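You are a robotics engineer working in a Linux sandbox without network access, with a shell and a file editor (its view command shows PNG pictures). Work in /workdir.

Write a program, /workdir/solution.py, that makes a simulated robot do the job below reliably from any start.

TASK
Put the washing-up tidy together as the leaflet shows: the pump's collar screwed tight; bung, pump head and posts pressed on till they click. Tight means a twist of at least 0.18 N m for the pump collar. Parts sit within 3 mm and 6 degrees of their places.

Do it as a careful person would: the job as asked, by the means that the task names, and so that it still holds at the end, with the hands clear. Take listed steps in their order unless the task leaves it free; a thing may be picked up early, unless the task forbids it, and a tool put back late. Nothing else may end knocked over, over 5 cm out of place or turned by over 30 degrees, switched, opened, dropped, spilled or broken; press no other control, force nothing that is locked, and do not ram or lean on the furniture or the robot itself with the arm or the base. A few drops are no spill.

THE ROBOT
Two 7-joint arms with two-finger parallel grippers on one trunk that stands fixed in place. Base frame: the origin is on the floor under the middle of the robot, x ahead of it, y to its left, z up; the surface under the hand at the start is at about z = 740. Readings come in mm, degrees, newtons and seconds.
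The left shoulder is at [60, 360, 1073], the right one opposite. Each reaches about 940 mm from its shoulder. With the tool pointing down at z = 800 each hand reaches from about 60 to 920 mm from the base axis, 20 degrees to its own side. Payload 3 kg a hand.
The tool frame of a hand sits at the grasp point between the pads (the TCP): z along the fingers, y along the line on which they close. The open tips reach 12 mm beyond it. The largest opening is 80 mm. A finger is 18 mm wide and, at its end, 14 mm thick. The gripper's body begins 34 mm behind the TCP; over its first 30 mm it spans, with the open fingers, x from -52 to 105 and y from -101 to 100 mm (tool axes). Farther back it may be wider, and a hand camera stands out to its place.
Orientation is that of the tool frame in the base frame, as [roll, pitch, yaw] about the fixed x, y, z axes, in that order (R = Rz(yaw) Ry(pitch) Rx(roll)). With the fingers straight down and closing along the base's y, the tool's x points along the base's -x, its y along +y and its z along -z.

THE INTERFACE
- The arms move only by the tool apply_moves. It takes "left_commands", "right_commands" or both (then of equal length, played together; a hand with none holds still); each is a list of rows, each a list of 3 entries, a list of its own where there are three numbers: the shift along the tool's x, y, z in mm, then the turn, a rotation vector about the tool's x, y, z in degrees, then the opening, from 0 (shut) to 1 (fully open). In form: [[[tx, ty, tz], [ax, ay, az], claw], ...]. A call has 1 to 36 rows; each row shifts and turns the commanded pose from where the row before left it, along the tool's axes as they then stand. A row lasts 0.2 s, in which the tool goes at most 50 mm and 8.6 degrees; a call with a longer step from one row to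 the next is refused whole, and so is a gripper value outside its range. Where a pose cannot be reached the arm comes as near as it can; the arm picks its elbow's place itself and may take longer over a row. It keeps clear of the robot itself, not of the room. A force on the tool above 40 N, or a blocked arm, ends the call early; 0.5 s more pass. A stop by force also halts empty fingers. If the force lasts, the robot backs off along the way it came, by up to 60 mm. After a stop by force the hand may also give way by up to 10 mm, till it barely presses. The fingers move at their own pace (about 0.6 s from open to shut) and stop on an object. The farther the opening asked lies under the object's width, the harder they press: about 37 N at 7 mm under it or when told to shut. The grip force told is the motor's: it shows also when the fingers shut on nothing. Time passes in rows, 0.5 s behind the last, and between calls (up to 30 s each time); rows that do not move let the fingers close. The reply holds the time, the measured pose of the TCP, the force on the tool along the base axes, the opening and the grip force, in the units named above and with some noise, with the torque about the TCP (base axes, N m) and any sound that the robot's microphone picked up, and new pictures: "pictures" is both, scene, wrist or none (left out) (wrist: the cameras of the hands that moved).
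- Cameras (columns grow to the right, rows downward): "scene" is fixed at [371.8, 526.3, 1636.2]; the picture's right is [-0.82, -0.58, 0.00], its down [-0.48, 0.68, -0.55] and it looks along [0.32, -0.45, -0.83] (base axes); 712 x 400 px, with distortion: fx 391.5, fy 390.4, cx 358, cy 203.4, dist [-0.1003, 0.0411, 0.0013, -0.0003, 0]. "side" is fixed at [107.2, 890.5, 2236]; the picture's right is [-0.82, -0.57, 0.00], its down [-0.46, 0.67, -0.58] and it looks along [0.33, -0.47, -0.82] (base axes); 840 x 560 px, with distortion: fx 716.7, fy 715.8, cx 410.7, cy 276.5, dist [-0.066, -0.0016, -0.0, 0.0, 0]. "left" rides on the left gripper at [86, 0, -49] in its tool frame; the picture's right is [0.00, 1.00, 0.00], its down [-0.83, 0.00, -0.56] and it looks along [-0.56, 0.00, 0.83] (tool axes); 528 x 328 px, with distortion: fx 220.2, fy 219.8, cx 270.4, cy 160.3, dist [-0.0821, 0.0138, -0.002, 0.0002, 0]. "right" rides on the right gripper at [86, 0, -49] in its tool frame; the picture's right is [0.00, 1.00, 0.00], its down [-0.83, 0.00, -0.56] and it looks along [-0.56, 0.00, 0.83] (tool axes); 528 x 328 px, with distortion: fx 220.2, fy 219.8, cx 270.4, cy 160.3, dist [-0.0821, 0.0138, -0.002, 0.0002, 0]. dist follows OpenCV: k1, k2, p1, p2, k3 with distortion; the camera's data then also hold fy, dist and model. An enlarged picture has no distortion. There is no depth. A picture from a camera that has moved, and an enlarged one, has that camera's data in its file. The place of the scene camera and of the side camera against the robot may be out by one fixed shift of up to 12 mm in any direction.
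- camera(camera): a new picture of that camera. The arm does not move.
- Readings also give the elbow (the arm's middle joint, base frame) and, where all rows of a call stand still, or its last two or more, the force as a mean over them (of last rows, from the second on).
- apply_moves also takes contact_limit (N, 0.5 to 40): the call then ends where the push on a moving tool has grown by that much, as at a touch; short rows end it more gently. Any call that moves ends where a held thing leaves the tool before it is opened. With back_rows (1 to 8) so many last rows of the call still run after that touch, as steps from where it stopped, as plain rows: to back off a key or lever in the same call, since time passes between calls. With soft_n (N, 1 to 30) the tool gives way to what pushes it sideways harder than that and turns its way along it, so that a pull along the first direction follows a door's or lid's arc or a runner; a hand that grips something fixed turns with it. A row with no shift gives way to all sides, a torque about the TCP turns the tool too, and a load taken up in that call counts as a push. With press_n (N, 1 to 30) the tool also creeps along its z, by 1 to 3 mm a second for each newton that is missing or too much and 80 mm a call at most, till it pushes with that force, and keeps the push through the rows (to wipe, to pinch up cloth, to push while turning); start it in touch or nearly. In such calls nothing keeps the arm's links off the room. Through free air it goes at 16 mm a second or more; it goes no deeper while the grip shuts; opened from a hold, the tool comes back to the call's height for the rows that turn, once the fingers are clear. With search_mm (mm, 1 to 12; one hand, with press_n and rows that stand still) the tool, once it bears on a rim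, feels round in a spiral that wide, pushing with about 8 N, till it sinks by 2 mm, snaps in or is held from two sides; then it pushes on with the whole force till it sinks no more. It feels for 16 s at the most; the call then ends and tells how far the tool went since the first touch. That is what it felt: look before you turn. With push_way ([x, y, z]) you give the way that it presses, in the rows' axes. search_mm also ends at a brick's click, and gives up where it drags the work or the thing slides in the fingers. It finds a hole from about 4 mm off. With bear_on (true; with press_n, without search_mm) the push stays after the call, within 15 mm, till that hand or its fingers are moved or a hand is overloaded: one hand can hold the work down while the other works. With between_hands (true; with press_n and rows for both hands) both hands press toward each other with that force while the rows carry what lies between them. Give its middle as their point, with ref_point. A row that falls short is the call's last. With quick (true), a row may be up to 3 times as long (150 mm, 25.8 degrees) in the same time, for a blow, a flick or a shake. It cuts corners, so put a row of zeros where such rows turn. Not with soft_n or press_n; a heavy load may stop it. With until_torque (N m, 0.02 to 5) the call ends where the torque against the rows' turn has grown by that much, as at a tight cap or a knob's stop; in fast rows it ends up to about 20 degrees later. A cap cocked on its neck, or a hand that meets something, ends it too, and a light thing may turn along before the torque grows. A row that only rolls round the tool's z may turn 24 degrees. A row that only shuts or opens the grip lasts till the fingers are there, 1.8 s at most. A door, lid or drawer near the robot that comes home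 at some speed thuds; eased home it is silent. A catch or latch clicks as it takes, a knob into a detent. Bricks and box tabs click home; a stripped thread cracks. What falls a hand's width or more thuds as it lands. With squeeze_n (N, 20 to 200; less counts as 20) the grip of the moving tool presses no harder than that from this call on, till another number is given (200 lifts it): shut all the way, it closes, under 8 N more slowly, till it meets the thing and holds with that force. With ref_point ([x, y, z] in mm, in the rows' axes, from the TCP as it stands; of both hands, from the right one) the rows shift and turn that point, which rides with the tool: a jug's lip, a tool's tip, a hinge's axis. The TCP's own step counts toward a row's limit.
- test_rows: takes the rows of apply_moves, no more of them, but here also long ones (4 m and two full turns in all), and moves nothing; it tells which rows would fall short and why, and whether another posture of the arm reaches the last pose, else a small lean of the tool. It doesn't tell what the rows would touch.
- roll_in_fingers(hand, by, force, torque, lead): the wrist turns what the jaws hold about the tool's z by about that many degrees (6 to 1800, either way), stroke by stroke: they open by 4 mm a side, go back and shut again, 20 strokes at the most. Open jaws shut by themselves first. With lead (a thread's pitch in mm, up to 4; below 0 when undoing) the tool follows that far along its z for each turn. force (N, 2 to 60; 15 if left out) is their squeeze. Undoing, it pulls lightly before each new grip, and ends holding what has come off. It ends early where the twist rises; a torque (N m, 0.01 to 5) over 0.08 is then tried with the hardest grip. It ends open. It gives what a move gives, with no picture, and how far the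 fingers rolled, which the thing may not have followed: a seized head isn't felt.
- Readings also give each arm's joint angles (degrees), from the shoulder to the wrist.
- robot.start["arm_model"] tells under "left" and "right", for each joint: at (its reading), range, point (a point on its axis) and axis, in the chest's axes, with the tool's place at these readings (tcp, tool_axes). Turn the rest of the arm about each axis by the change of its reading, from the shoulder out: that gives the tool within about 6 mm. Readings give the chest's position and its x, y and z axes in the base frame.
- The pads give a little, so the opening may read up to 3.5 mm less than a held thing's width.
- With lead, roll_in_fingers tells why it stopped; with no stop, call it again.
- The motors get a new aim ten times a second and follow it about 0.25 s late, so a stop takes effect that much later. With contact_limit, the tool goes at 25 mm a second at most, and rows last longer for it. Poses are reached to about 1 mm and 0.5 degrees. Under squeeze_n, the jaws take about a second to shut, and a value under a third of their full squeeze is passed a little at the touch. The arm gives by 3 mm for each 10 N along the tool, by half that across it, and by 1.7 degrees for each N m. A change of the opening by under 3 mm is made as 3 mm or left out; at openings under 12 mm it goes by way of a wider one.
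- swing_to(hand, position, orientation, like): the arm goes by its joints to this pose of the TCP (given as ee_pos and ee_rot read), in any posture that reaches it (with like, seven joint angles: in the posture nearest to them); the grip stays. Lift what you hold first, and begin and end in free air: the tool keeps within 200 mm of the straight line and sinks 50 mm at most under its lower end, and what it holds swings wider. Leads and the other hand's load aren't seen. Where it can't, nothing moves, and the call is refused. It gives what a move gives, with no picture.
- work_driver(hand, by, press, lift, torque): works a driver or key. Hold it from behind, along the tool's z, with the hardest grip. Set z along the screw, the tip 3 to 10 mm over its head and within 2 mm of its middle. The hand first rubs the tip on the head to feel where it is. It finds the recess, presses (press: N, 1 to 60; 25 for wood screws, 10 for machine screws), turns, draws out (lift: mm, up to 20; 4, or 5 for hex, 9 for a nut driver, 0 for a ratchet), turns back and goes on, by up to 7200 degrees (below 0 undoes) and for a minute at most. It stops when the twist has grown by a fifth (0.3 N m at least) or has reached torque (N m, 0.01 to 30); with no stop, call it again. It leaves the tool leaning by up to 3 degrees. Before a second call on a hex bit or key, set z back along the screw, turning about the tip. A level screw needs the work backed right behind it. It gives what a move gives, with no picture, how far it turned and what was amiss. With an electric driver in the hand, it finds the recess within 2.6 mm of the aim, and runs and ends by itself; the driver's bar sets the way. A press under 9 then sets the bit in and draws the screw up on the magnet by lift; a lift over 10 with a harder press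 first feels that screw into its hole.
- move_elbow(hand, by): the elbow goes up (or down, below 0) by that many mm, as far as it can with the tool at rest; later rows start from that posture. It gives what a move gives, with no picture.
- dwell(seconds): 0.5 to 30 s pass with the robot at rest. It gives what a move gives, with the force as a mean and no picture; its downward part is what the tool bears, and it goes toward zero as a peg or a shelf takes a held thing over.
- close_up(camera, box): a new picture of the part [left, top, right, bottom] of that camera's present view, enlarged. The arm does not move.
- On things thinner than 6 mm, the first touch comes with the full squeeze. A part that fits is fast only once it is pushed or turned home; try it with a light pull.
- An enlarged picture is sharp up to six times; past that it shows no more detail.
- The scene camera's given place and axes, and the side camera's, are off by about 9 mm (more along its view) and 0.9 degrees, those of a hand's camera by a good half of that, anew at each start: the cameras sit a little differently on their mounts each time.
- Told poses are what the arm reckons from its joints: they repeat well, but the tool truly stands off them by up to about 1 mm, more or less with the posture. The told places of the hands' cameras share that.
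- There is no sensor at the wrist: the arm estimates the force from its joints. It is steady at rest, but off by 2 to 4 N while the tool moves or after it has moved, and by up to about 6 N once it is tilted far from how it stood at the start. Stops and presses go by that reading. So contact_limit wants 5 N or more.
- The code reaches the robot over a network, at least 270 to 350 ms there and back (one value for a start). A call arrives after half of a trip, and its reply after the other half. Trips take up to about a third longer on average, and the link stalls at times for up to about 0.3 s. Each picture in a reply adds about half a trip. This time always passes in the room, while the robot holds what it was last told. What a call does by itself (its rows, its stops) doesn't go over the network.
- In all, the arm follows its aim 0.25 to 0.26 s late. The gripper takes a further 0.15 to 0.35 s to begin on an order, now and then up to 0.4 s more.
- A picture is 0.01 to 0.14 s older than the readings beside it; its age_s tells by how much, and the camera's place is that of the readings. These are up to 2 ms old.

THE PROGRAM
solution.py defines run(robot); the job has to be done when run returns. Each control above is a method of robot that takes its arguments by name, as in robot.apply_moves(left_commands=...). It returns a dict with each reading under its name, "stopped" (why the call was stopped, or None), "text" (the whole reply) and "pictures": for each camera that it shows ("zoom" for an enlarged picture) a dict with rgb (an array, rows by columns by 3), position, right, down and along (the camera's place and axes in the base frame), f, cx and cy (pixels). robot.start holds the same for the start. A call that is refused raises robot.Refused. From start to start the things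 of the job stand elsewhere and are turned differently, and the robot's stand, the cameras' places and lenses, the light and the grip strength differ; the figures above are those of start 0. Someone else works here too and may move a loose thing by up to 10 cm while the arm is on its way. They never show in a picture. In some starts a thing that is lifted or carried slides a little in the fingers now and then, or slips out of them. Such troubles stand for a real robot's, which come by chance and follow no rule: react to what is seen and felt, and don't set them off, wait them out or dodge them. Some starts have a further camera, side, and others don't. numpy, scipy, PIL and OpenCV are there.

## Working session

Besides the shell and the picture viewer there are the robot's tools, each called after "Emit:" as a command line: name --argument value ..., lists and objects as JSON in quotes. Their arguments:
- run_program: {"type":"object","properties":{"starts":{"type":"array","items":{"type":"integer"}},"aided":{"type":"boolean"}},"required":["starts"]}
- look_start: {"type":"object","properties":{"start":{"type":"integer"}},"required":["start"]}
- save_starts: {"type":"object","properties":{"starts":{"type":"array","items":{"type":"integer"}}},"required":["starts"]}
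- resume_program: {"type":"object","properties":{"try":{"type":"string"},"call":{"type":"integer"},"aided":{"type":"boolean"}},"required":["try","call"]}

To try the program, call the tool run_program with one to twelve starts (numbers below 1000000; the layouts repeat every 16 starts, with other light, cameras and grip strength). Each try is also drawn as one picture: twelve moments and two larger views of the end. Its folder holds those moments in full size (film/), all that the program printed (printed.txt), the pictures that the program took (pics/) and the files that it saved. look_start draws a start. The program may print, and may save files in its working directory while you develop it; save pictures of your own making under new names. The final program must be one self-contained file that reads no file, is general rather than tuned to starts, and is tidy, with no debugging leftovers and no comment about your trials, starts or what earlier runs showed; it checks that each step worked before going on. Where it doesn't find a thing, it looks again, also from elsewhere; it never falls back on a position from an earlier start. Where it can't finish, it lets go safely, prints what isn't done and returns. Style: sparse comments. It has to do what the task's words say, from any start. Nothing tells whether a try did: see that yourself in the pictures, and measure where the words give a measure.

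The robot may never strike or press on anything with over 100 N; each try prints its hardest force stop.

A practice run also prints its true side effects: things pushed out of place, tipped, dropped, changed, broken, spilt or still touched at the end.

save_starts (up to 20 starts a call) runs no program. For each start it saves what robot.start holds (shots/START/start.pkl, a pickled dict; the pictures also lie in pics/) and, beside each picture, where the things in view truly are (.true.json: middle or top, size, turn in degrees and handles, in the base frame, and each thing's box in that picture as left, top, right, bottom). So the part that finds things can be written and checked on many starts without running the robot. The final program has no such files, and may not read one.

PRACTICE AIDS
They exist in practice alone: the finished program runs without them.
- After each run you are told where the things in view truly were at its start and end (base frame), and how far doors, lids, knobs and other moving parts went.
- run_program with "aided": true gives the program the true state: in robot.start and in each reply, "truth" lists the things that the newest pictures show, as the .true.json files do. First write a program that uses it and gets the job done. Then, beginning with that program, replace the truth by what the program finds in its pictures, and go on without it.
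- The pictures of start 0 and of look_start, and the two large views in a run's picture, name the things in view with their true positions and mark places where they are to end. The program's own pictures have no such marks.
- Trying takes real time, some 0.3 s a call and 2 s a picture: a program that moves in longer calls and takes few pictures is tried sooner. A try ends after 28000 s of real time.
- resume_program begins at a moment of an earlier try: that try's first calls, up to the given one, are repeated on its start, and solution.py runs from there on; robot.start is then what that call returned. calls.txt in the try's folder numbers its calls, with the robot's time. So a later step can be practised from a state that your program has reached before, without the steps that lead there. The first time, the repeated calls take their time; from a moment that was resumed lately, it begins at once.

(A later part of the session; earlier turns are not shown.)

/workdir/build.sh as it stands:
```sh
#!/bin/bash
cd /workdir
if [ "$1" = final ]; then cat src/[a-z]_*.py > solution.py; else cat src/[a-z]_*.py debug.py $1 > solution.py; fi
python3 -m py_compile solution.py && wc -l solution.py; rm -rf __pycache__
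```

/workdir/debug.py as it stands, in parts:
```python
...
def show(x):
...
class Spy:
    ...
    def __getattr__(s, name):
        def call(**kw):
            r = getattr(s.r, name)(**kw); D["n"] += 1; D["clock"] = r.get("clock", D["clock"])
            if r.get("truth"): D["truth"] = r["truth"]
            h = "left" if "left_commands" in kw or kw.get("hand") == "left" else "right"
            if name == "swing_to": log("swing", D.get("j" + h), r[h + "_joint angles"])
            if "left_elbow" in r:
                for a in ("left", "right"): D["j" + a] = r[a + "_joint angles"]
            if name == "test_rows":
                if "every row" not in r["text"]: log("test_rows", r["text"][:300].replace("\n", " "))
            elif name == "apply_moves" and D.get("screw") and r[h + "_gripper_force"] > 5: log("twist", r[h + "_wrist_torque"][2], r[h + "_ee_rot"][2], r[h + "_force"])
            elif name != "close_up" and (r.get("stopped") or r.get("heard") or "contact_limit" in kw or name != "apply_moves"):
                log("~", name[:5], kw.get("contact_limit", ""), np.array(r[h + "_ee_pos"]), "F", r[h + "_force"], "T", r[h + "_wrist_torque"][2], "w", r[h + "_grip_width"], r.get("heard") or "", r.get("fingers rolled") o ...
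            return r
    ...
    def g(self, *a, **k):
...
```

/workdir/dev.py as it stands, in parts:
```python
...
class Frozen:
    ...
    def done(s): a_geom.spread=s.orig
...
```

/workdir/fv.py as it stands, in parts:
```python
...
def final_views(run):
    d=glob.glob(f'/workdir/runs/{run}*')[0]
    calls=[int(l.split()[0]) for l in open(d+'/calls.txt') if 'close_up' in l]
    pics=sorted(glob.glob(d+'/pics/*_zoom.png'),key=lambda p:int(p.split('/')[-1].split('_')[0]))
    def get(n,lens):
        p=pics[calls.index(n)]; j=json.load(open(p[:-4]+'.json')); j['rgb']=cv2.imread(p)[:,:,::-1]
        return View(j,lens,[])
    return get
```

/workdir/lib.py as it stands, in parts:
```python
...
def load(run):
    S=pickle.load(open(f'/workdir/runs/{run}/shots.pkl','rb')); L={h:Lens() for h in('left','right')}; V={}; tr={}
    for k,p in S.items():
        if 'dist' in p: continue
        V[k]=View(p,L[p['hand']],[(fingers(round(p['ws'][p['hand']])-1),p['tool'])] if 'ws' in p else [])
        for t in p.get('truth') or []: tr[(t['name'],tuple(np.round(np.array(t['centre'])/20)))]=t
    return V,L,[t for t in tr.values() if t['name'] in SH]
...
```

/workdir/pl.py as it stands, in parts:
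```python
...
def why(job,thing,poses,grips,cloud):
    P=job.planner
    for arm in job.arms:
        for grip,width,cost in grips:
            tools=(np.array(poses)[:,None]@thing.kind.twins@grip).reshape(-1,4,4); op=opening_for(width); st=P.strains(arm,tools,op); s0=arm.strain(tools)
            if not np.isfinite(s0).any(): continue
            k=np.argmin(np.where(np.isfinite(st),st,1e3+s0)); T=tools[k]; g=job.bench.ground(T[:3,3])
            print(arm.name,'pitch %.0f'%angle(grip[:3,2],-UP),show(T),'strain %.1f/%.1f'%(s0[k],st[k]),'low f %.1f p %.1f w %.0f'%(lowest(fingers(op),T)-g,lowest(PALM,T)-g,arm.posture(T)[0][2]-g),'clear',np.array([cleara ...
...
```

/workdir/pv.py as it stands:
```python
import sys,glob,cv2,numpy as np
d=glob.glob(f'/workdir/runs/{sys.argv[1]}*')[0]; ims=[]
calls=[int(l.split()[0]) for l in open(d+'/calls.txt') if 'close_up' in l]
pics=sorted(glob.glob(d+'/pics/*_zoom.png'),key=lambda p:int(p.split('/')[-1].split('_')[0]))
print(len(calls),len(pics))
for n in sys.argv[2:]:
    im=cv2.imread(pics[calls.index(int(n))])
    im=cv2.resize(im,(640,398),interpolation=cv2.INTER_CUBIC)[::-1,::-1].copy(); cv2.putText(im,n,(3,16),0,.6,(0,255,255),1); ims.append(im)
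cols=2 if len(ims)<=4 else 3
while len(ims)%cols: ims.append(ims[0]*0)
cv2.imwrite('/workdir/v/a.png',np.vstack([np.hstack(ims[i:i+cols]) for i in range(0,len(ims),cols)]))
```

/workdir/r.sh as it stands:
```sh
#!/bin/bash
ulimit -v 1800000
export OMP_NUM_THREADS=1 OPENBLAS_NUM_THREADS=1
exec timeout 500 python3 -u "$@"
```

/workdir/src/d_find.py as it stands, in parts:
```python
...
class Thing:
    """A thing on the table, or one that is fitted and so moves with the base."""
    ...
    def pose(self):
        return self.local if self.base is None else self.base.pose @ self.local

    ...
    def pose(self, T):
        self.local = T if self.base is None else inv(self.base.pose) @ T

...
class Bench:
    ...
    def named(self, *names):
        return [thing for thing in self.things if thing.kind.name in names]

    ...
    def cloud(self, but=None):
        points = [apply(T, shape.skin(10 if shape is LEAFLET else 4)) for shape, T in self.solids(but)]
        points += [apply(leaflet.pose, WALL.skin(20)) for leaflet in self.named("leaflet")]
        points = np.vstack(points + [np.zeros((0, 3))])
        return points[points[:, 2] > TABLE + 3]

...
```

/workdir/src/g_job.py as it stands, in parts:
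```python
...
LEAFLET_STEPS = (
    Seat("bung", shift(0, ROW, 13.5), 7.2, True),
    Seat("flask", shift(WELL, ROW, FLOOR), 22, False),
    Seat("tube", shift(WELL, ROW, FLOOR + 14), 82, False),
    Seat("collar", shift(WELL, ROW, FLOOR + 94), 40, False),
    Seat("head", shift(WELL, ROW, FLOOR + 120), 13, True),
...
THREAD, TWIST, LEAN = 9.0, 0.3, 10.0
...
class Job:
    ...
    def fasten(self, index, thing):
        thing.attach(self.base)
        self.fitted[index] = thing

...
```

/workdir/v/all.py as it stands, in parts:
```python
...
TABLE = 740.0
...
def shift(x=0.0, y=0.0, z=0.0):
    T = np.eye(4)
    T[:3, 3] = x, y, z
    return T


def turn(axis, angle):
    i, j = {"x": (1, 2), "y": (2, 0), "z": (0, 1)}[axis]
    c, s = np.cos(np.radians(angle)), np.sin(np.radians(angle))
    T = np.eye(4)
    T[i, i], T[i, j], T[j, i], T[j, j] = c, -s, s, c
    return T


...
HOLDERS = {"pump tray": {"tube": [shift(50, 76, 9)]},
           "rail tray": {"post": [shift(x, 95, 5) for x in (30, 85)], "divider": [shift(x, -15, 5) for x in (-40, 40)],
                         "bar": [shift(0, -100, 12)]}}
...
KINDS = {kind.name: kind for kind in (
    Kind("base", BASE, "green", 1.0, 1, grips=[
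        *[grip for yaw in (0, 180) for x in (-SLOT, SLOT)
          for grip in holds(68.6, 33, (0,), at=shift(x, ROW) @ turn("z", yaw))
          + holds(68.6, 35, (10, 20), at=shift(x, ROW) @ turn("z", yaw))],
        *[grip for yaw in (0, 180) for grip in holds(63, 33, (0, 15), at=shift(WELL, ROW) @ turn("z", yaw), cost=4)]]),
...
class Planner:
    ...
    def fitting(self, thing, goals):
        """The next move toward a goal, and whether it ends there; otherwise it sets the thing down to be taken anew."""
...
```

View /workdir/v/b.png

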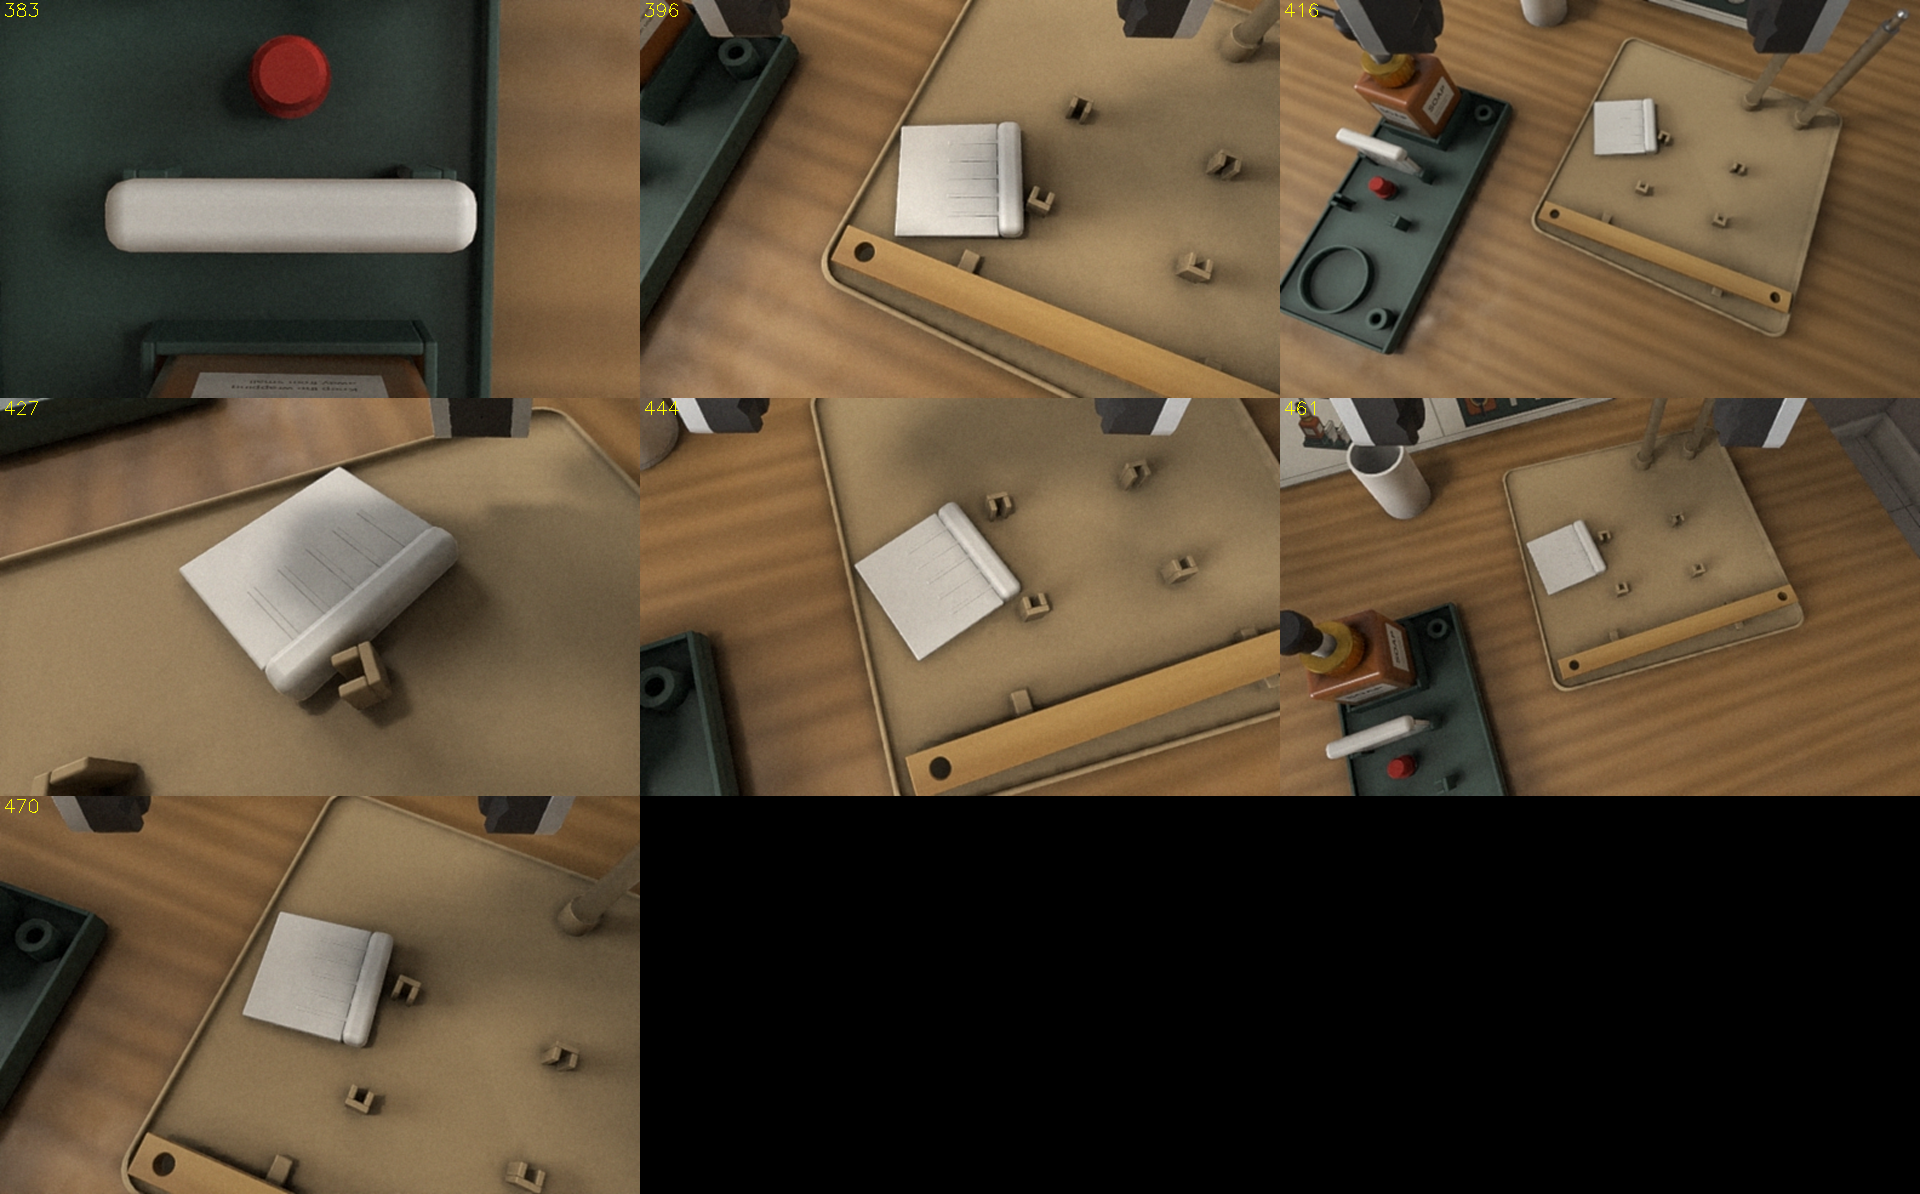

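```bash
cd /workdir; ./build.sh >/dev/null; cat > sc.py <<'EOF'
from pl import *
def scene(base, done, loose):
    job=Job(types.SimpleNamespace(start=pickle.load(open('shots/0/start.pkl','rb'))))
    job.bench.sides=np.array([[-1,0,340],[1,0,-1100],[0,1,-700],[0,-1,-520.]])
    job.base=Thing(KINDS['base'],shift(base[0],base[1],TABLE)@turn('z',base[2])); job.bench.things=[job.base]
    for k in range(done):
        s=LEAFLET_STEPS[k]; t=Thing(KINDS[s.name],job.base.pose@s.place@shift(z=-THREAD*(s.name=='collar'))); job.bench.things.append(t); job.fasten(k,t); job.done.add(k)
    job.bench.things+=[Thing(KINDS[n],T) for n,T in loose]
    return job
def at(x,y,yaw,z=740): return shift(x,y,z)@turn('z',yaw)
EOF
cat > t7.py <<'EOF'
from sc import *
tray=at(676,-163,-95); H=HOLDERS['rail tray']
job=scene((549,100,180),6,[('leaflet',at(960,0,-90)),('rail tray',tray),('pump tray',at(708,502,-93)),('cup',at(818,61,0)),('bar',tray@H['bar'][0])]+[('post',tray@T) for T in H['post']]+[('divider',at(689,-80,-86,745)@KINDS['divider'].rests[1])])
d=job.bench.named('divider')[-1]; print(show(d), d.middle)
goal=job.goal(LEAFLET_STEPS[6])
print(job.planner.fitting(d,[goal]))
G=[g for g in d.kind.grips if g[1]>20]
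print('take'); why(job,d,[d.pose],G,job.bench.cloud())
print('put'); why(job,d,[goal],G,job.bench.cloud(d))
EOF
./r.sh t7.py; ./r.sh pv.py 054_start223 496 508 513 518 523 529 541 550 587 ; cp v/a.png v/b.png;  ./r.sh pv.py 054_start223 643 648 653 656 659 664 669 672 675
```

```text
divider<686.8 -48.8 746.9 t86.0 y-86.0> [689.   -80.   749.09]
(None, True)
take
left pitch 106 <690.4 -99.8 760.7 t20.0 y94.0> strain 1.2/1.2 low f 0.9 p 20.9 w 201 clear [-1.35 19.79 30.  ] crowd inf
left pitch 86 <690.4 -99.9 759.2 t0.0 y94.0> strain 5.3/5.3 low f 1.9 p 49.7 w 221 clear [ 1.45 30.   30.  ] crowd 2.0
left pitch 106 <690.4 -99.8 760.7 t20.0 y-86.0> strain 6.9/6.9 low f 0.9 p 37.0 w 201 clear [-1.35 22.18 30.  ] crowd inf
left pitch 86 <689.0 -80.1 758.4 t0.0 y-176.0> strain 2.7/2.7 low f 1.1 p 48.9 w 220 clear [-6.82 30.   30.  ] crowd inf
left pitch 86 <689.0 -80.1 761.0 t22.0 y-176.0> strain 2.4/2.4 low f 1.1 p 16.9 w 194 clear [-6.82 -0.15 30.  ] crowd inf
left pitch 86 <689.0 -80.1 758.4 t0.0 y4.0> strain 3.1/3.1 low f 1.1 p 48.9 w 220 clear [-6.82 30.   30.  ] crowd inf
left pitch 86 <689.0 -80.1 761.0 t22.0 y4.0> strain 1.1/1.1 low f 1.1 p 35.1 w 194 clear [-6.82 26.78 30.  ] crowd inf
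left pitch 87 <689.0 -80.1 761.5 t42.0 y4.0> strain 6.6/6.6 low f 1.1 p 12.2 w 186 clear [-6.6  12.21 30.  ] crowd inf
right pitch 30 <690.6 -103.5 750.7 t56.0 y-86.0> strain 9.5/inf low f -8.9 p -62.5 w 176 clear [ -5.69 -19.72  20.83] crowd inf
right pitch 30 <690.6 -103.5 750.7 t56.0 y94.0> strain 9.3/inf low f -8.9 p -14.7 w 176 clear [ -5.69 -19.72  20.83] crowd inf
right pitch 39 <690.7 -103.8 761.2 t47.0 y-86.0> strain 6.3/inf low f 1.1 p -35.1 w 200 clear [ -1.35 -21.91  30.  ] crowd inf
right pitch 58 <690.7 -103.7 761.6 t28.0 y94.0> strain 3.0/3.0 low f 1.4 p 28.8 w 216 clear [-1.02  0.41 30.  ] crowd inf
right pitch 58 <690.7 -103.7 761.6 t28.0 y-86.0> strain 1.6/1.6 low f 1.4 p 4.6 w 216 clear [-1.02  0.41 30.  ] crowd inf
right pitch 39 <690.7 -103.8 761.2 t47.0 y94.0> strain 6.5/6.5 low f 1.1 p 6.1 w 200 clear [ -1.35 -21.91  30.  ] crowd inf
right pitch 66 <690.4 -99.7 761.3 t20.0 y94.0> strain 3.1/3.1 low f 1.6 p 37.7 w 217 clear [ 1.58 23.87 30.  ] crowd 1.9
right pitch 86 <690.4 -99.9 759.2 t0.0 y-86.0> strain 0.0/0.0 low f 1.9 p 49.7 w 221 clear [ 1.45 30.   30.  ] crowd 2.0
right pitch 86 <690.4 -99.9 759.2 t0.0 y94.0> strain 5.7/5.7 low f 1.9 p 49.7 w 221 clear [ 1.45 30.   30.  ] crowd 2.0
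right pitch 106 <690.4 -99.8 760.7 t20.0 y-86.0> strain 0.8/0.8 low f 0.9 p 37.0 w 229 clear [-1.35 22.18 30.  ] crowd inf
right pitch 66 <690.4 -99.7 761.3 t20.0 y-86.0> strain 0.8/0.8 low f 1.6 p 21.5 w 217 clear [ 1.58 13.38 30.  ] crowd 2.5
right pitch 86 <689.0 -80.1 758.4 t0.0 y-176.0> strain 0.0/0.0 low f 1.1 p 48.9 w 220 clear [-6.82 30.   30.  ] crowd inf
right pitch 86 <689.0 -80.1 761.0 t22.0 y-176.0> strain 3.0/3.0 low f 1.1 p 35.1 w 240 clear [-7.16 20.29 30.  ] crowd inf
right pitch 86 <689.0 -80.1 761.0 t22.0 y-176.0> strain 3.3/3.3 low f 1.1 p 16.9 w 186 clear [-6.82 -0.15 30.  ] crowd inf
right pitch 86 <689.0 -80.1 758.4 t0.0 y4.0> strain 1.7/1.7 low f 1.1 p 48.9 w 220 clear [-6.82 30.   30.  ] crowd inf
right pitch 86 <689.0 -80.1 761.0 t22.0 y4.0> strain 3.1/3.1 low f 1.1 p 35.1 w 186 clear [-6.82 26.78 30.  ] crowd inf
right pitch 86 <689.0 -80.1 761.0 t22.0 y4.0> strain 5.0/5.0 low f 1.1 p 16.9 w 240 clear [-7.16 13.37 30.  ] crowd inf
put
left pitch 0 <524.0 112.0 808.0 t0.0 y180.0> strain 0.2/0.2 low f 42.7 p 90.5 w 262 clear [19.46 30.   30.  ] crowd 0.0
left pitch 30 <524.0 112.0 808.0 t30.0 y180.0> strain 1.9/1.9 low f 39.7 p 64.9 w 277 clear [16.52 -4.62 30.  ] crowd inf
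left pitch 10 <524.0 112.0 808.0 t10.0 y-0.0> strain 1.8/1.8 low f 41.3 p 81.5 w 273 clear [ 18.14 -14.07  30.  ] crowd inf
left pitch 20 <524.0 112.0 808.0 t20.0 y180.0> strain 0.8/0.8 low f 40.3 p 76.3 w 278 clear [17.08 15.67 30.  ] crowd 1.7
left pitch 20 <524.0 112.0 808.0 t20.0 y-0.0> strain 2.7/2.7 low f 40.3 p 60.2 w 278 clear [ 17.08 -16.    30.  ] crowd inf
left pitch 10 <524.0 112.0 808.0 t10.0 y180.0> strain 0.2/0.2 low f 41.3 p 86.2 w 273 clear [18.14 24.57 30.  ] crowd 0.0
left pitch 30 <524.0 112.0 808.0 t30.0 y-0.0> strain 3.8/3.8 low f 39.7 p 38.7 w 277 clear [ 16.52 -15.71  30.  ] crowd inf
left pitch 39 <534.5 112.0 809.0 t39.0 y180.0> strain 3.1/3.1 low f 40.6 p 55.3 w 270 clear [ 18.01 -27.1   28.62] crowd inf
left pitch 58 <534.9 112.0 809.0 t58.0 y-0.0> strain 9.0/inf low f 41.6 p -15.8 w 238 clear [ 18.04 -35.84  14.34] crowd inf
left pitch 58 <534.9 112.0 809.0 t58.0 y180.0> strain 7.0/7.0 low f 41.6 p 33.3 w 238 clear [ 18.04 -35.84  14.34] crowd inf
left pitch 39 <534.5 112.0 809.0 t39.0 y-0.0> strain 5.2/5.2 low f 40.6 p 20.8 w 270 clear [ 18.01 -27.1   28.62] crowd inf
left pitch 0 <524.0 112.0 819.0 t0.0 y180.0> strain 0.1/0.1 low f 53.7 p 101.5 w 273 clear [30. 30. 30.] crowd 0.0
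left pitch 20 <524.0 112.0 819.0 t20.0 y-0.0> strain 2.6/2.6 low f 51.3 p 71.2 w 289 clear [ 27.92 -13.86  30.  ] crowd inf
left pitch 20 <524.0 112.0 819.0 t20.0 y180.0> strain 0.8/0.8 low f 51.3 p 87.3 w 289 clear [27.92 20.88 30.  ] crowd 0.5
right pitch 0 <524.0 112.0 808.0 t0.0 y-0.0> strain 0.7/0.7 low f 42.7 p 90.5 w 262 clear [19.46 -9.48 30.  ] crowd inf
right pitch 30 <524.0 112.0 808.0 t30.0 y180.0> strain 2.3/2.3 low f 39.7 p 64.9 w 272 clear [16.52 -4.62 30.  ] crowd inf
right pitch 10 <524.0 112.0 808.0 t10.0 y-0.0> strain 1.2/1.2 low f 41.3 p 81.5 w 271 clear [ 18.14 -14.07  30.  ] crowd inf
right pitch 20 <524.0 112.0 808.0 t20.0 y180.0> strain 1.3/1.3 low f 40.3 p 76.3 w 275 clear [17.08 15.67 30.  ] crowd 1.7
right pitch 20 <524.0 112.0 808.0 t20.0 y-0.0> strain 2.0/2.0 low f 40.3 p 60.2 w 275 clear [ 17.08 -16.    30.  ] crowd inf
right pitch 10 <524.0 112.0 808.0 t10.0 y-0.0> strain 0.7/0.7 low f 41.3 p 86.2 w 251 clear [18.14 -1.15 30.  ] crowd inf
right pitch 30 <524.0 112.0 808.0 t30.0 y-0.0> strain 3.2/3.2 low f 39.7 p 38.7 w 272 clear [ 16.52 -15.71  30.  ] crowd inf
right pitch 39 <513.5 112.0 809.0 t39.0 y-0.0> strain 7.4/7.4 low f 40.6 p 55.3 w 244 clear [18.01 30.   30.  ] crowd 0.0
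right pitch 39 <534.5 112.0 809.0 t39.0 y-0.0> strain 8.2/8.2 low f 40.6 p 20.8 w 264 clear [ 18.01 -27.1   25.31] crowd inf
right pitch 0 <524.0 112.0 819.0 t0.0 y-0.0> strain 0.7/0.7 low f 53.7 p 101.5 w 273 clear [ 30.   -13.74  30.  ] crowd inf
right pitch 20 <524.0 112.0 819.0 t20.0 y-0.0> strain 2.0/2.0 low f 51.3 p 71.2 w 285 clear [ 27.92 -13.86  30.  ] crowd inf
right pitch 20 <524.0 112.0 819.0 t20.0 y180.0> strain 1.3/1.3 low f 51.3 p 87.3 w 285 clear [27.92 20.88 30.  ] crowd 0.5
356 356
356 356
```

View /workdir/v/b.png

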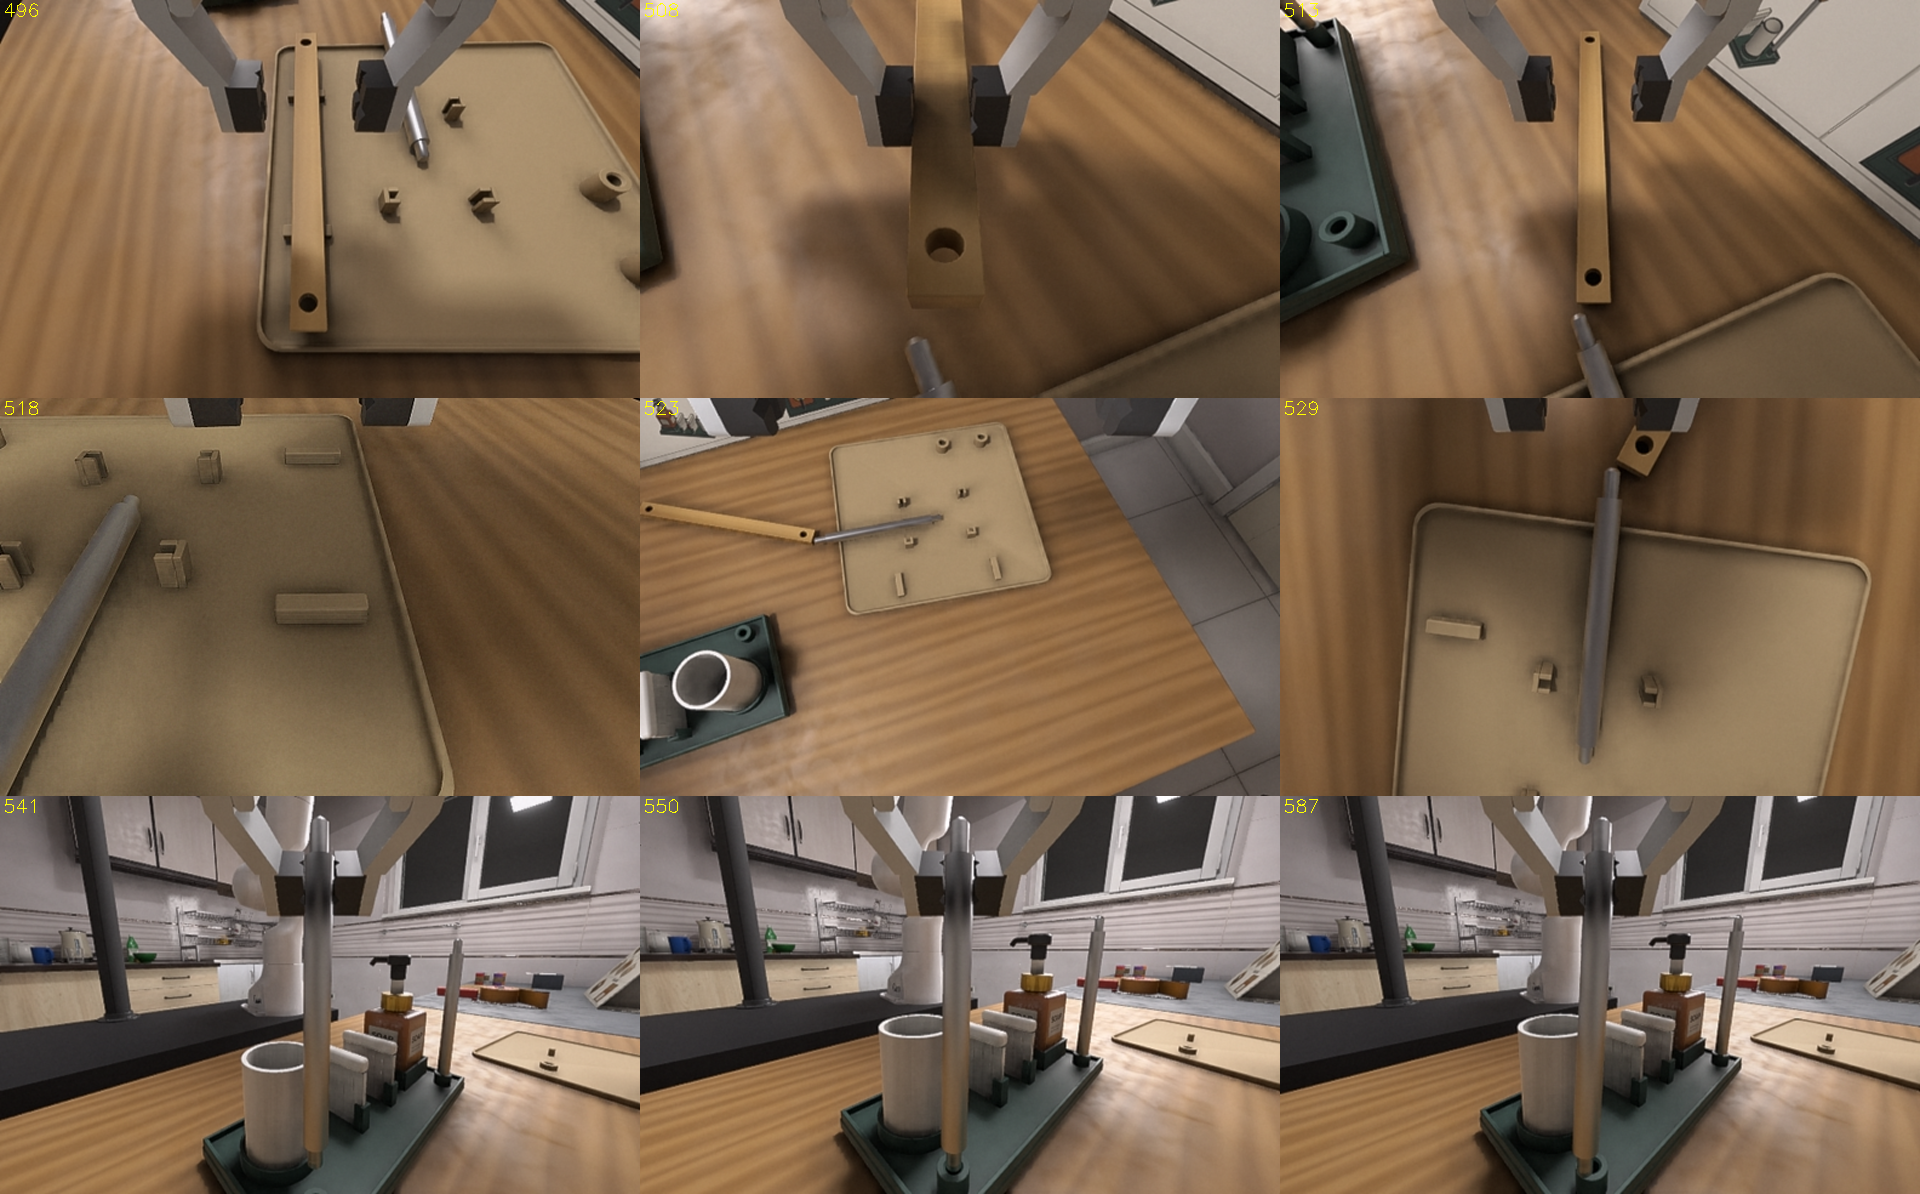

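View /workdir/v/a.png

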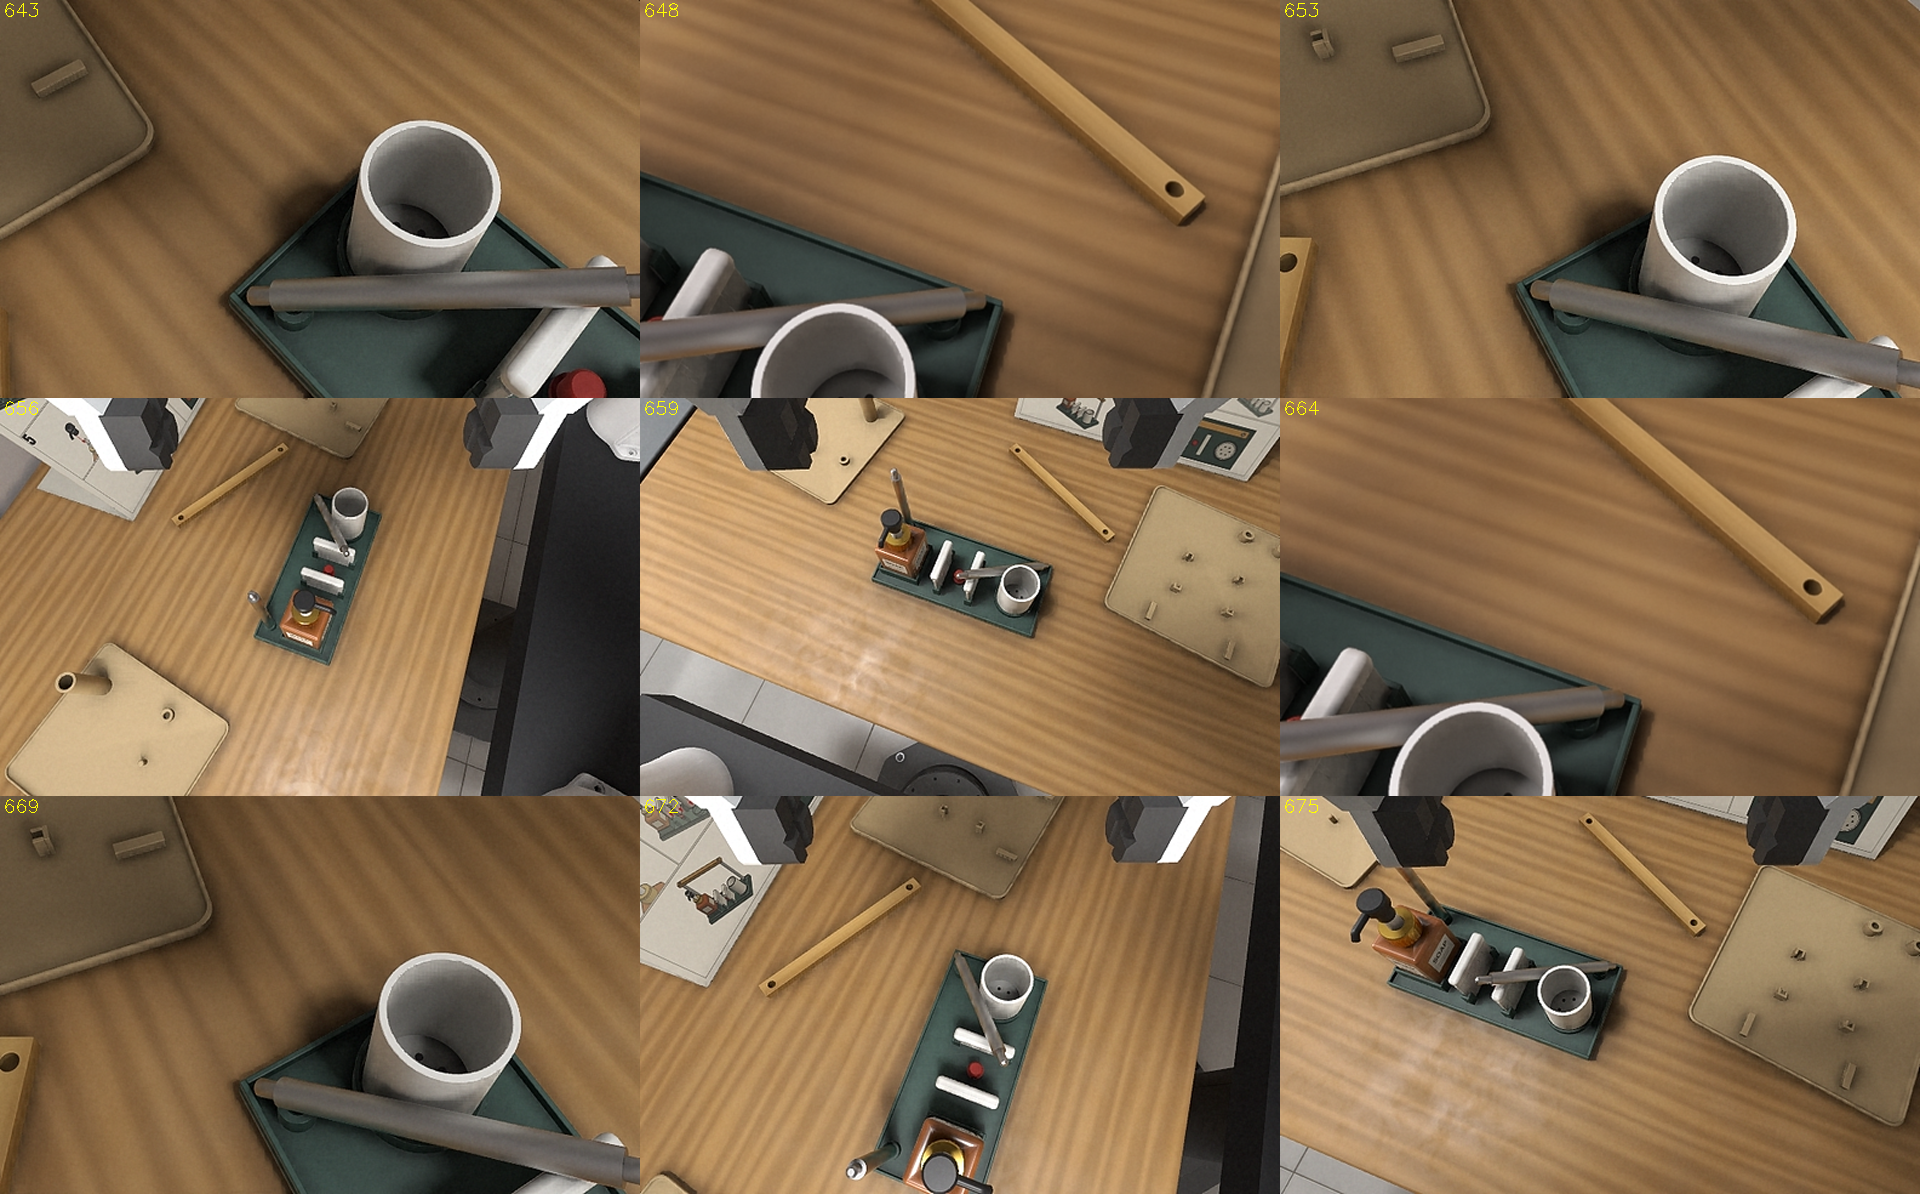

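```bash
cd /workdir; sed -n 538,645p runs/054_start223/calls.txt | awk '{printf "%s:%s:%s ", $1,$2,substr($4,1,5)}'; echo; cat > t8.py <<'EOF'
import glob,cv2,numpy as np
d='/workdir/runs/054_start223'
calls=[int(l.split()[0]) for l in open(d+'/calls.txt') if 'close_up' in l]
pics=sorted(glob.glob(d+'/pics/*_zoom.png'),key=lambda p:int(p.split('/')[-1].split('_')[0]))
ims=[]
for n in (541,550,587):
    im=cv2.imread(pics[calls.index(n)])[::-1,::-1]; print(im.shape)
    h,w=im.shape[:2]; ims.append(cv2.resize(im[:,int(w*.36):int(w*.64)],None,fx=1000/h,fy=1000/h,interpolation=cv2.INTER_CUBIC))
cv2.imwrite('v/a.png',np.hstack(ims))
EOF
./r.sh t8.py; cat debug.py
```

```text
538:1064.1:apply 539:1064.6:test_ 540:1071.9:apply 541:1072.2:close 542:1073.8:apply 543:1075.7:apply 544:1076.7:apply 545:1077.8:apply 546:1078.8:apply 547:1079.8:apply 548:1081.9:apply 549:1083.5:apply 550:1083.8:close 551:1085.5:apply 552:1086.5:apply 553:1087.6:apply 554:1088.6:apply 555:1089.6:apply 556:1090.7:apply 557:1092.8:apply 558:1094.4:apply 559:1095.5:apply 560:1096.5:apply 561:1097.5:apply 562:1098.5:apply 563:1099.6:apply 564:1101.7:apply 565:1103.4:apply 566:1104.4:apply 567:1105.4:apply 568:1106.5:apply 569:1107.5:apply 570:1108.6:apply 571:1110.7:apply 572:1112.3:apply 573:1113.4:apply 574:1114.4:apply 575:1115.5:apply 576:1116.5:apply 577:1117.5:apply 578:1119.8:apply 579:1121.4:apply 580:1122.5:apply 581:1123.5:apply 582:1124.5:apply 583:1125.5:apply 584:1126.6:apply 585:1128.8:apply 586:1130.4:apply 587:1130.8:close 588:1133.0:apply 589:1134.0:apply 590:1135.0:apply 591:1136.1:apply 592:1137.1:apply 593:1138.3:apply 594:1139.4:apply 595:1141.4:apply 596:1143.1:apply 597:1144.1:apply 598:1145.1:apply 599:1146.2:apply 600:1147.2:apply 601:1148.2:apply 602:1150.5:apply 603:1152.1:apply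 604:1153.7:apply 605:1154.8:apply 606:1155.8:apply 607:1156.8:apply 608:1157.8:apply 609:1159.9:apply 610:1161.5:apply 611:1162.6:apply 612:1163.6:apply 613:1164.6:apply 614:1165.7:apply 615:1166.7:apply 616:1168.8:apply 617:1170.5:apply 618:1172.1:apply 619:1173.1:apply 620:1174.2:apply 621:1175.2:apply 622:1176.3:apply 623:1178.5:apply 624:1180.1:apply 625:1181.7:apply 626:1182.8:apply 627:1183.8:apply 628:1184.8:apply 629:1185.9:apply 630:1188.7:apply 631:1191.0:apply 632:1192.0:apply 633:1193.7:apply 634:1195.9:apply 635:1196.4:test_ 636:1202.9:apply 637:1203.3:test_ 638:1208.5:apply 639:1210.6:apply 640:1214.4:apply 641:1216.5:apply 642:1218.3:apply 643:1218.7:close 644:1219.6:test_ 645:1224.8:apply 
(328, 528, 3)
(328, 528, 3)
(328, 528, 3)


# ---- development hooks
import pickle, time, traceback
np.set_printoptions(suppress=True, precision=1, linewidth=220)
LOG = open("log.txt", "w", buffering=1)
NM={'tidy base':'base','square soap flask':'flask','pump tube':'tube','sponge divider':'divider','brush holder':'cup','bamboo bar':'bar','pump collar':'collar','pump head':'head','drain bung':'bung','rail post':'post','pump insert':'pump tray','rail insert':'rail tray','tidy leaflet':'leaflet'}
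D = dict(n=0, depth=0, truth=[], clock=0, views=0, job=None)
def log(*a): print("%4d %4.0f %s" % (D["n"], D["clock"], "  " * D["depth"]) + " ".join(str(x) for x in a), file=LOG)
def show(x):
    if isinstance(x, np.ndarray) and x.shape == (4, 4): return "<%.1f %.1f %.1f t%.1f y%.1f>" % (*x[:3, 3], min(angle(x[:3, 2], UP), angle(x[:3, 2], -UP)), heading(x[:, 0]))
    if isinstance(x, Thing): return x.kind.name + show(x.pose)
    if isinstance(x, (Arm, Kind, Seat)): return x.name
    if isinstance(x, Move): return "Move(%.1f %s w%.0f %s -> %s)" % (x.cost, x.arm.name, x.width, show(x.take), show(x.put))
    if isinstance(x, View): return "v%d" % x.n
    if isinstance(x, (float, np.floating)): return "%.2f" % x
    if isinstance(x, (tuple, list)): return "(" + " ".join(show(y) for y in x[:4]) + ")"
    if isinstance(x, np.ndarray): return str(x) if x.size < 7 else "arr"
    return str(x) if isinstance(x, (int, str, bool, np.bool_, type(None))) else "."
def err(kind, T):
    m = apply(T, kind.shape.middle); c = [np.array(t["centre"]) - m for t in D["truth"] if NM.get(t["name"]) == kind.name]
    ts = [t for t in D["truth"] if NM.get(t["name"]) == kind.name]
    if not c: return ""
    k = int(np.argmin(np.linalg.norm(c, axis=1)))
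    return "truth-est %s tilt %s dyaw %.1f" % (c[k], ts[k]["tilt"], wrap(ts[k]["yaw"] - heading(T[:, 0]), 360 / kind.fold))
class Spy:
    def __init__(s, robot): s.r, s.start, s.Refused = robot, robot.start, robot.Refused
    def __getattr__(s, name):
        def call(**kw):
            r = getattr(s.r, name)(**kw); D["n"] += 1; D["clock"] = r.get("clock", D["clock"])
            if r.get("truth"): D["truth"] = r["truth"]
            h = "left" if "left_commands" in kw or kw.get("hand") == "left" else "right"
            if name == "swing_to": log("swing", D.get("j" + h), r[h + "_joint angles"])
            if "left_elbow" in r:
                for a in ("left", "right"): D["j" + a] = r[a + "_joint angles"]
            if name == "test_rows":
                if "every row" not in r["text"]: log("test_rows", r["text"][:300].replace("\n", " "))
            elif name == "apply_moves" and D.get("screw") and r[h + "_gripper_force"] > 5: log("twist", r[h + "_wrist_torque"][2], r[h + "_ee_rot"][2], r[h + "_force"])
            elif name != "close_up" and (r.get("stopped") or r.get("heard") or "contact_limit" in kw or name != "apply_moves"):
                log("~", name[:5], kw.get("contact_limit", ""), np.array(r[h + "_ee_pos"]), "F", r[h + "_force"], "T", r[h + "_wrist_torque"][2], "w", r[h + "_grip_width"], r.get("heard") or "", r.get("fingers rolled") or "", (r.get("stopped") or "")[:70])
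            return r
        return call
def trace(cls, name, after=None, enter=True):
    f = getattr(cls, name)
    def g(self, *a, **k):
        t0 = time.process_time()
        if name in ("screw", "height"): D["screw"] = name == "screw"
        if enter: log(name, *[show(x) for x in a])
        D["depth"] += 1
        try: r = f(self, *a, **k)
        finally: D["depth"] -= 1
        dt = time.process_time() - t0
        if r is not None or after or not enter: log(name, "=", show(r), after(self, r, *a) if after else "", "[%.0fs]" % dt if dt > 2 else "")
        return r
    setattr(cls, name, g)
def draw(view, items, tag):
    im = cv2.resize(view.rgb[:, :, ::-1], None, fx=1.5, fy=1.5, interpolation=cv2.INTER_CUBIC)
    for sh, T in items:
        _, uv, _ = view.outline(sh, T, [i for i in items if i[1] is not T], 700)
        for u in np.round((uv + .5) * 1.5 - .5).astype(int): im[u[1], u[0]] = (255, 0, 255)
    im = im[::-1, ::-1].copy(); cv2.putText(im, "v%d %s" % (view.n, tag), (3, 14), 0, .5, (0, 255, 255), 1)
    cv2.imwrite("v%03d.png" % view.n, im)
_vinit = View.__init__
def vinit(self, picture, lens, screens):
    _vinit(self, picture, lens, screens); D["views"] += 1; self.n = D["views"]; D["view"] = self
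    job = D["job"]; arm = [a for a in job.arms if a.lens is lens][0]
    pickle.dump(dict(jpg=cv2.imencode(".png", self.rgb)[1], pic={k: v for k, v in picture.items() if k != "rgb"}, hand=arm.name, offset=lens.offset, wood=lens.wood, at=arm.at, width=arm.width,
                     load=arm.load and arm.load.kind.name, held=arm.held, things=[(t.kind.name, t.pose) for t in job.bench.things], truth=D["truth"]), VIEWS); VIEWS.flush()
VIEWS = open("views.pkl", "wb")
View.__init__ = vinit
def after_sight(job, r, view, thing, *a): draw(view, job.bench.solids(), "sight " + thing.kind.name); return show(thing) + " " + err(thing.kind, thing.pose)
def after_inspect(job, r, arm, *a):
    draw(r, job.bench.solids(), "held")
    return "%s held %s m %.2f %s" % (show(arm.load), unstep(inv(D["held"]) @ arm.held), r.match(arm.load.kind.shape, arm.load.pose, job.bench.solids(arm.load))[0], err(arm.load.kind, arm.load.pose))
def after_height(job, r, index): thing = job.fitted[index]; draw(D["view"], job.bench.solids(), "height"); return show(thing) + " m %.2f " % D["view"].match(thing.kind.shape, thing.pose, job.bench.solids(thing))[0] + err(thing.kind, thing.pose)
def after_pick(job, r, thing, move): D["held"] = move.arm.held; return "w %.1f j %s" % (move.arm.width, np.round(move.arm.joints).astype(int))
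def after_survey(job, r):
    return "\n" + "\n".join("            " + show(t) for t in job.bench.things) + "\n            " + " ".join(str(a.lens.offset) for a in job.arms)
trace(Job, "sight", after_sight, False); trace(Job, "inspect", after_inspect, False); trace(Job, "height", after_height, False); trace(Job, "pick", after_pick); trace(Job, "survey", after_survey)
for n in "shove clear_round topple fell_in straighten fetch seek set_down insert press poke_home screw fit_part centre_base calibrate bring secure".split(): trace(Job, n)
trace(Job, "recalibrate", lambda job, r: " ".join(str(np.round(a.lens.offset, 2).tolist()) for a in job.arms) + err(job.base.kind, job.base.pose))
trace(Planner, "fitting", None, False); trace(Bench, "search", lambda b, r, scan, kind, *a: kind.name, False)
_refit = Bench.refit
def refit(self, views, kind, T, reach, but=None, *a, **k):
    r = _refit(self, views, kind, T, reach, but, *a, **k)
    if not k: log("refit", kind.name, "%.2f/%.2f" % r[1:], "moved", unstep(inv(T) @ r[0]))
    return r
Bench.refit = refit
_tinit = Trouble.__init__
def tinit(self, text): Exception.__init__(self, text); log("TROUBLE", text)
Trouble.__init__ = tinit
def run(robot):
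    D["job"] = job = Job(Spy(robot))
    try: job.run()
    except Exception: log(traceback.format_exc()); raise
    finally: log("cpu %.0f" % time.process_time())
```

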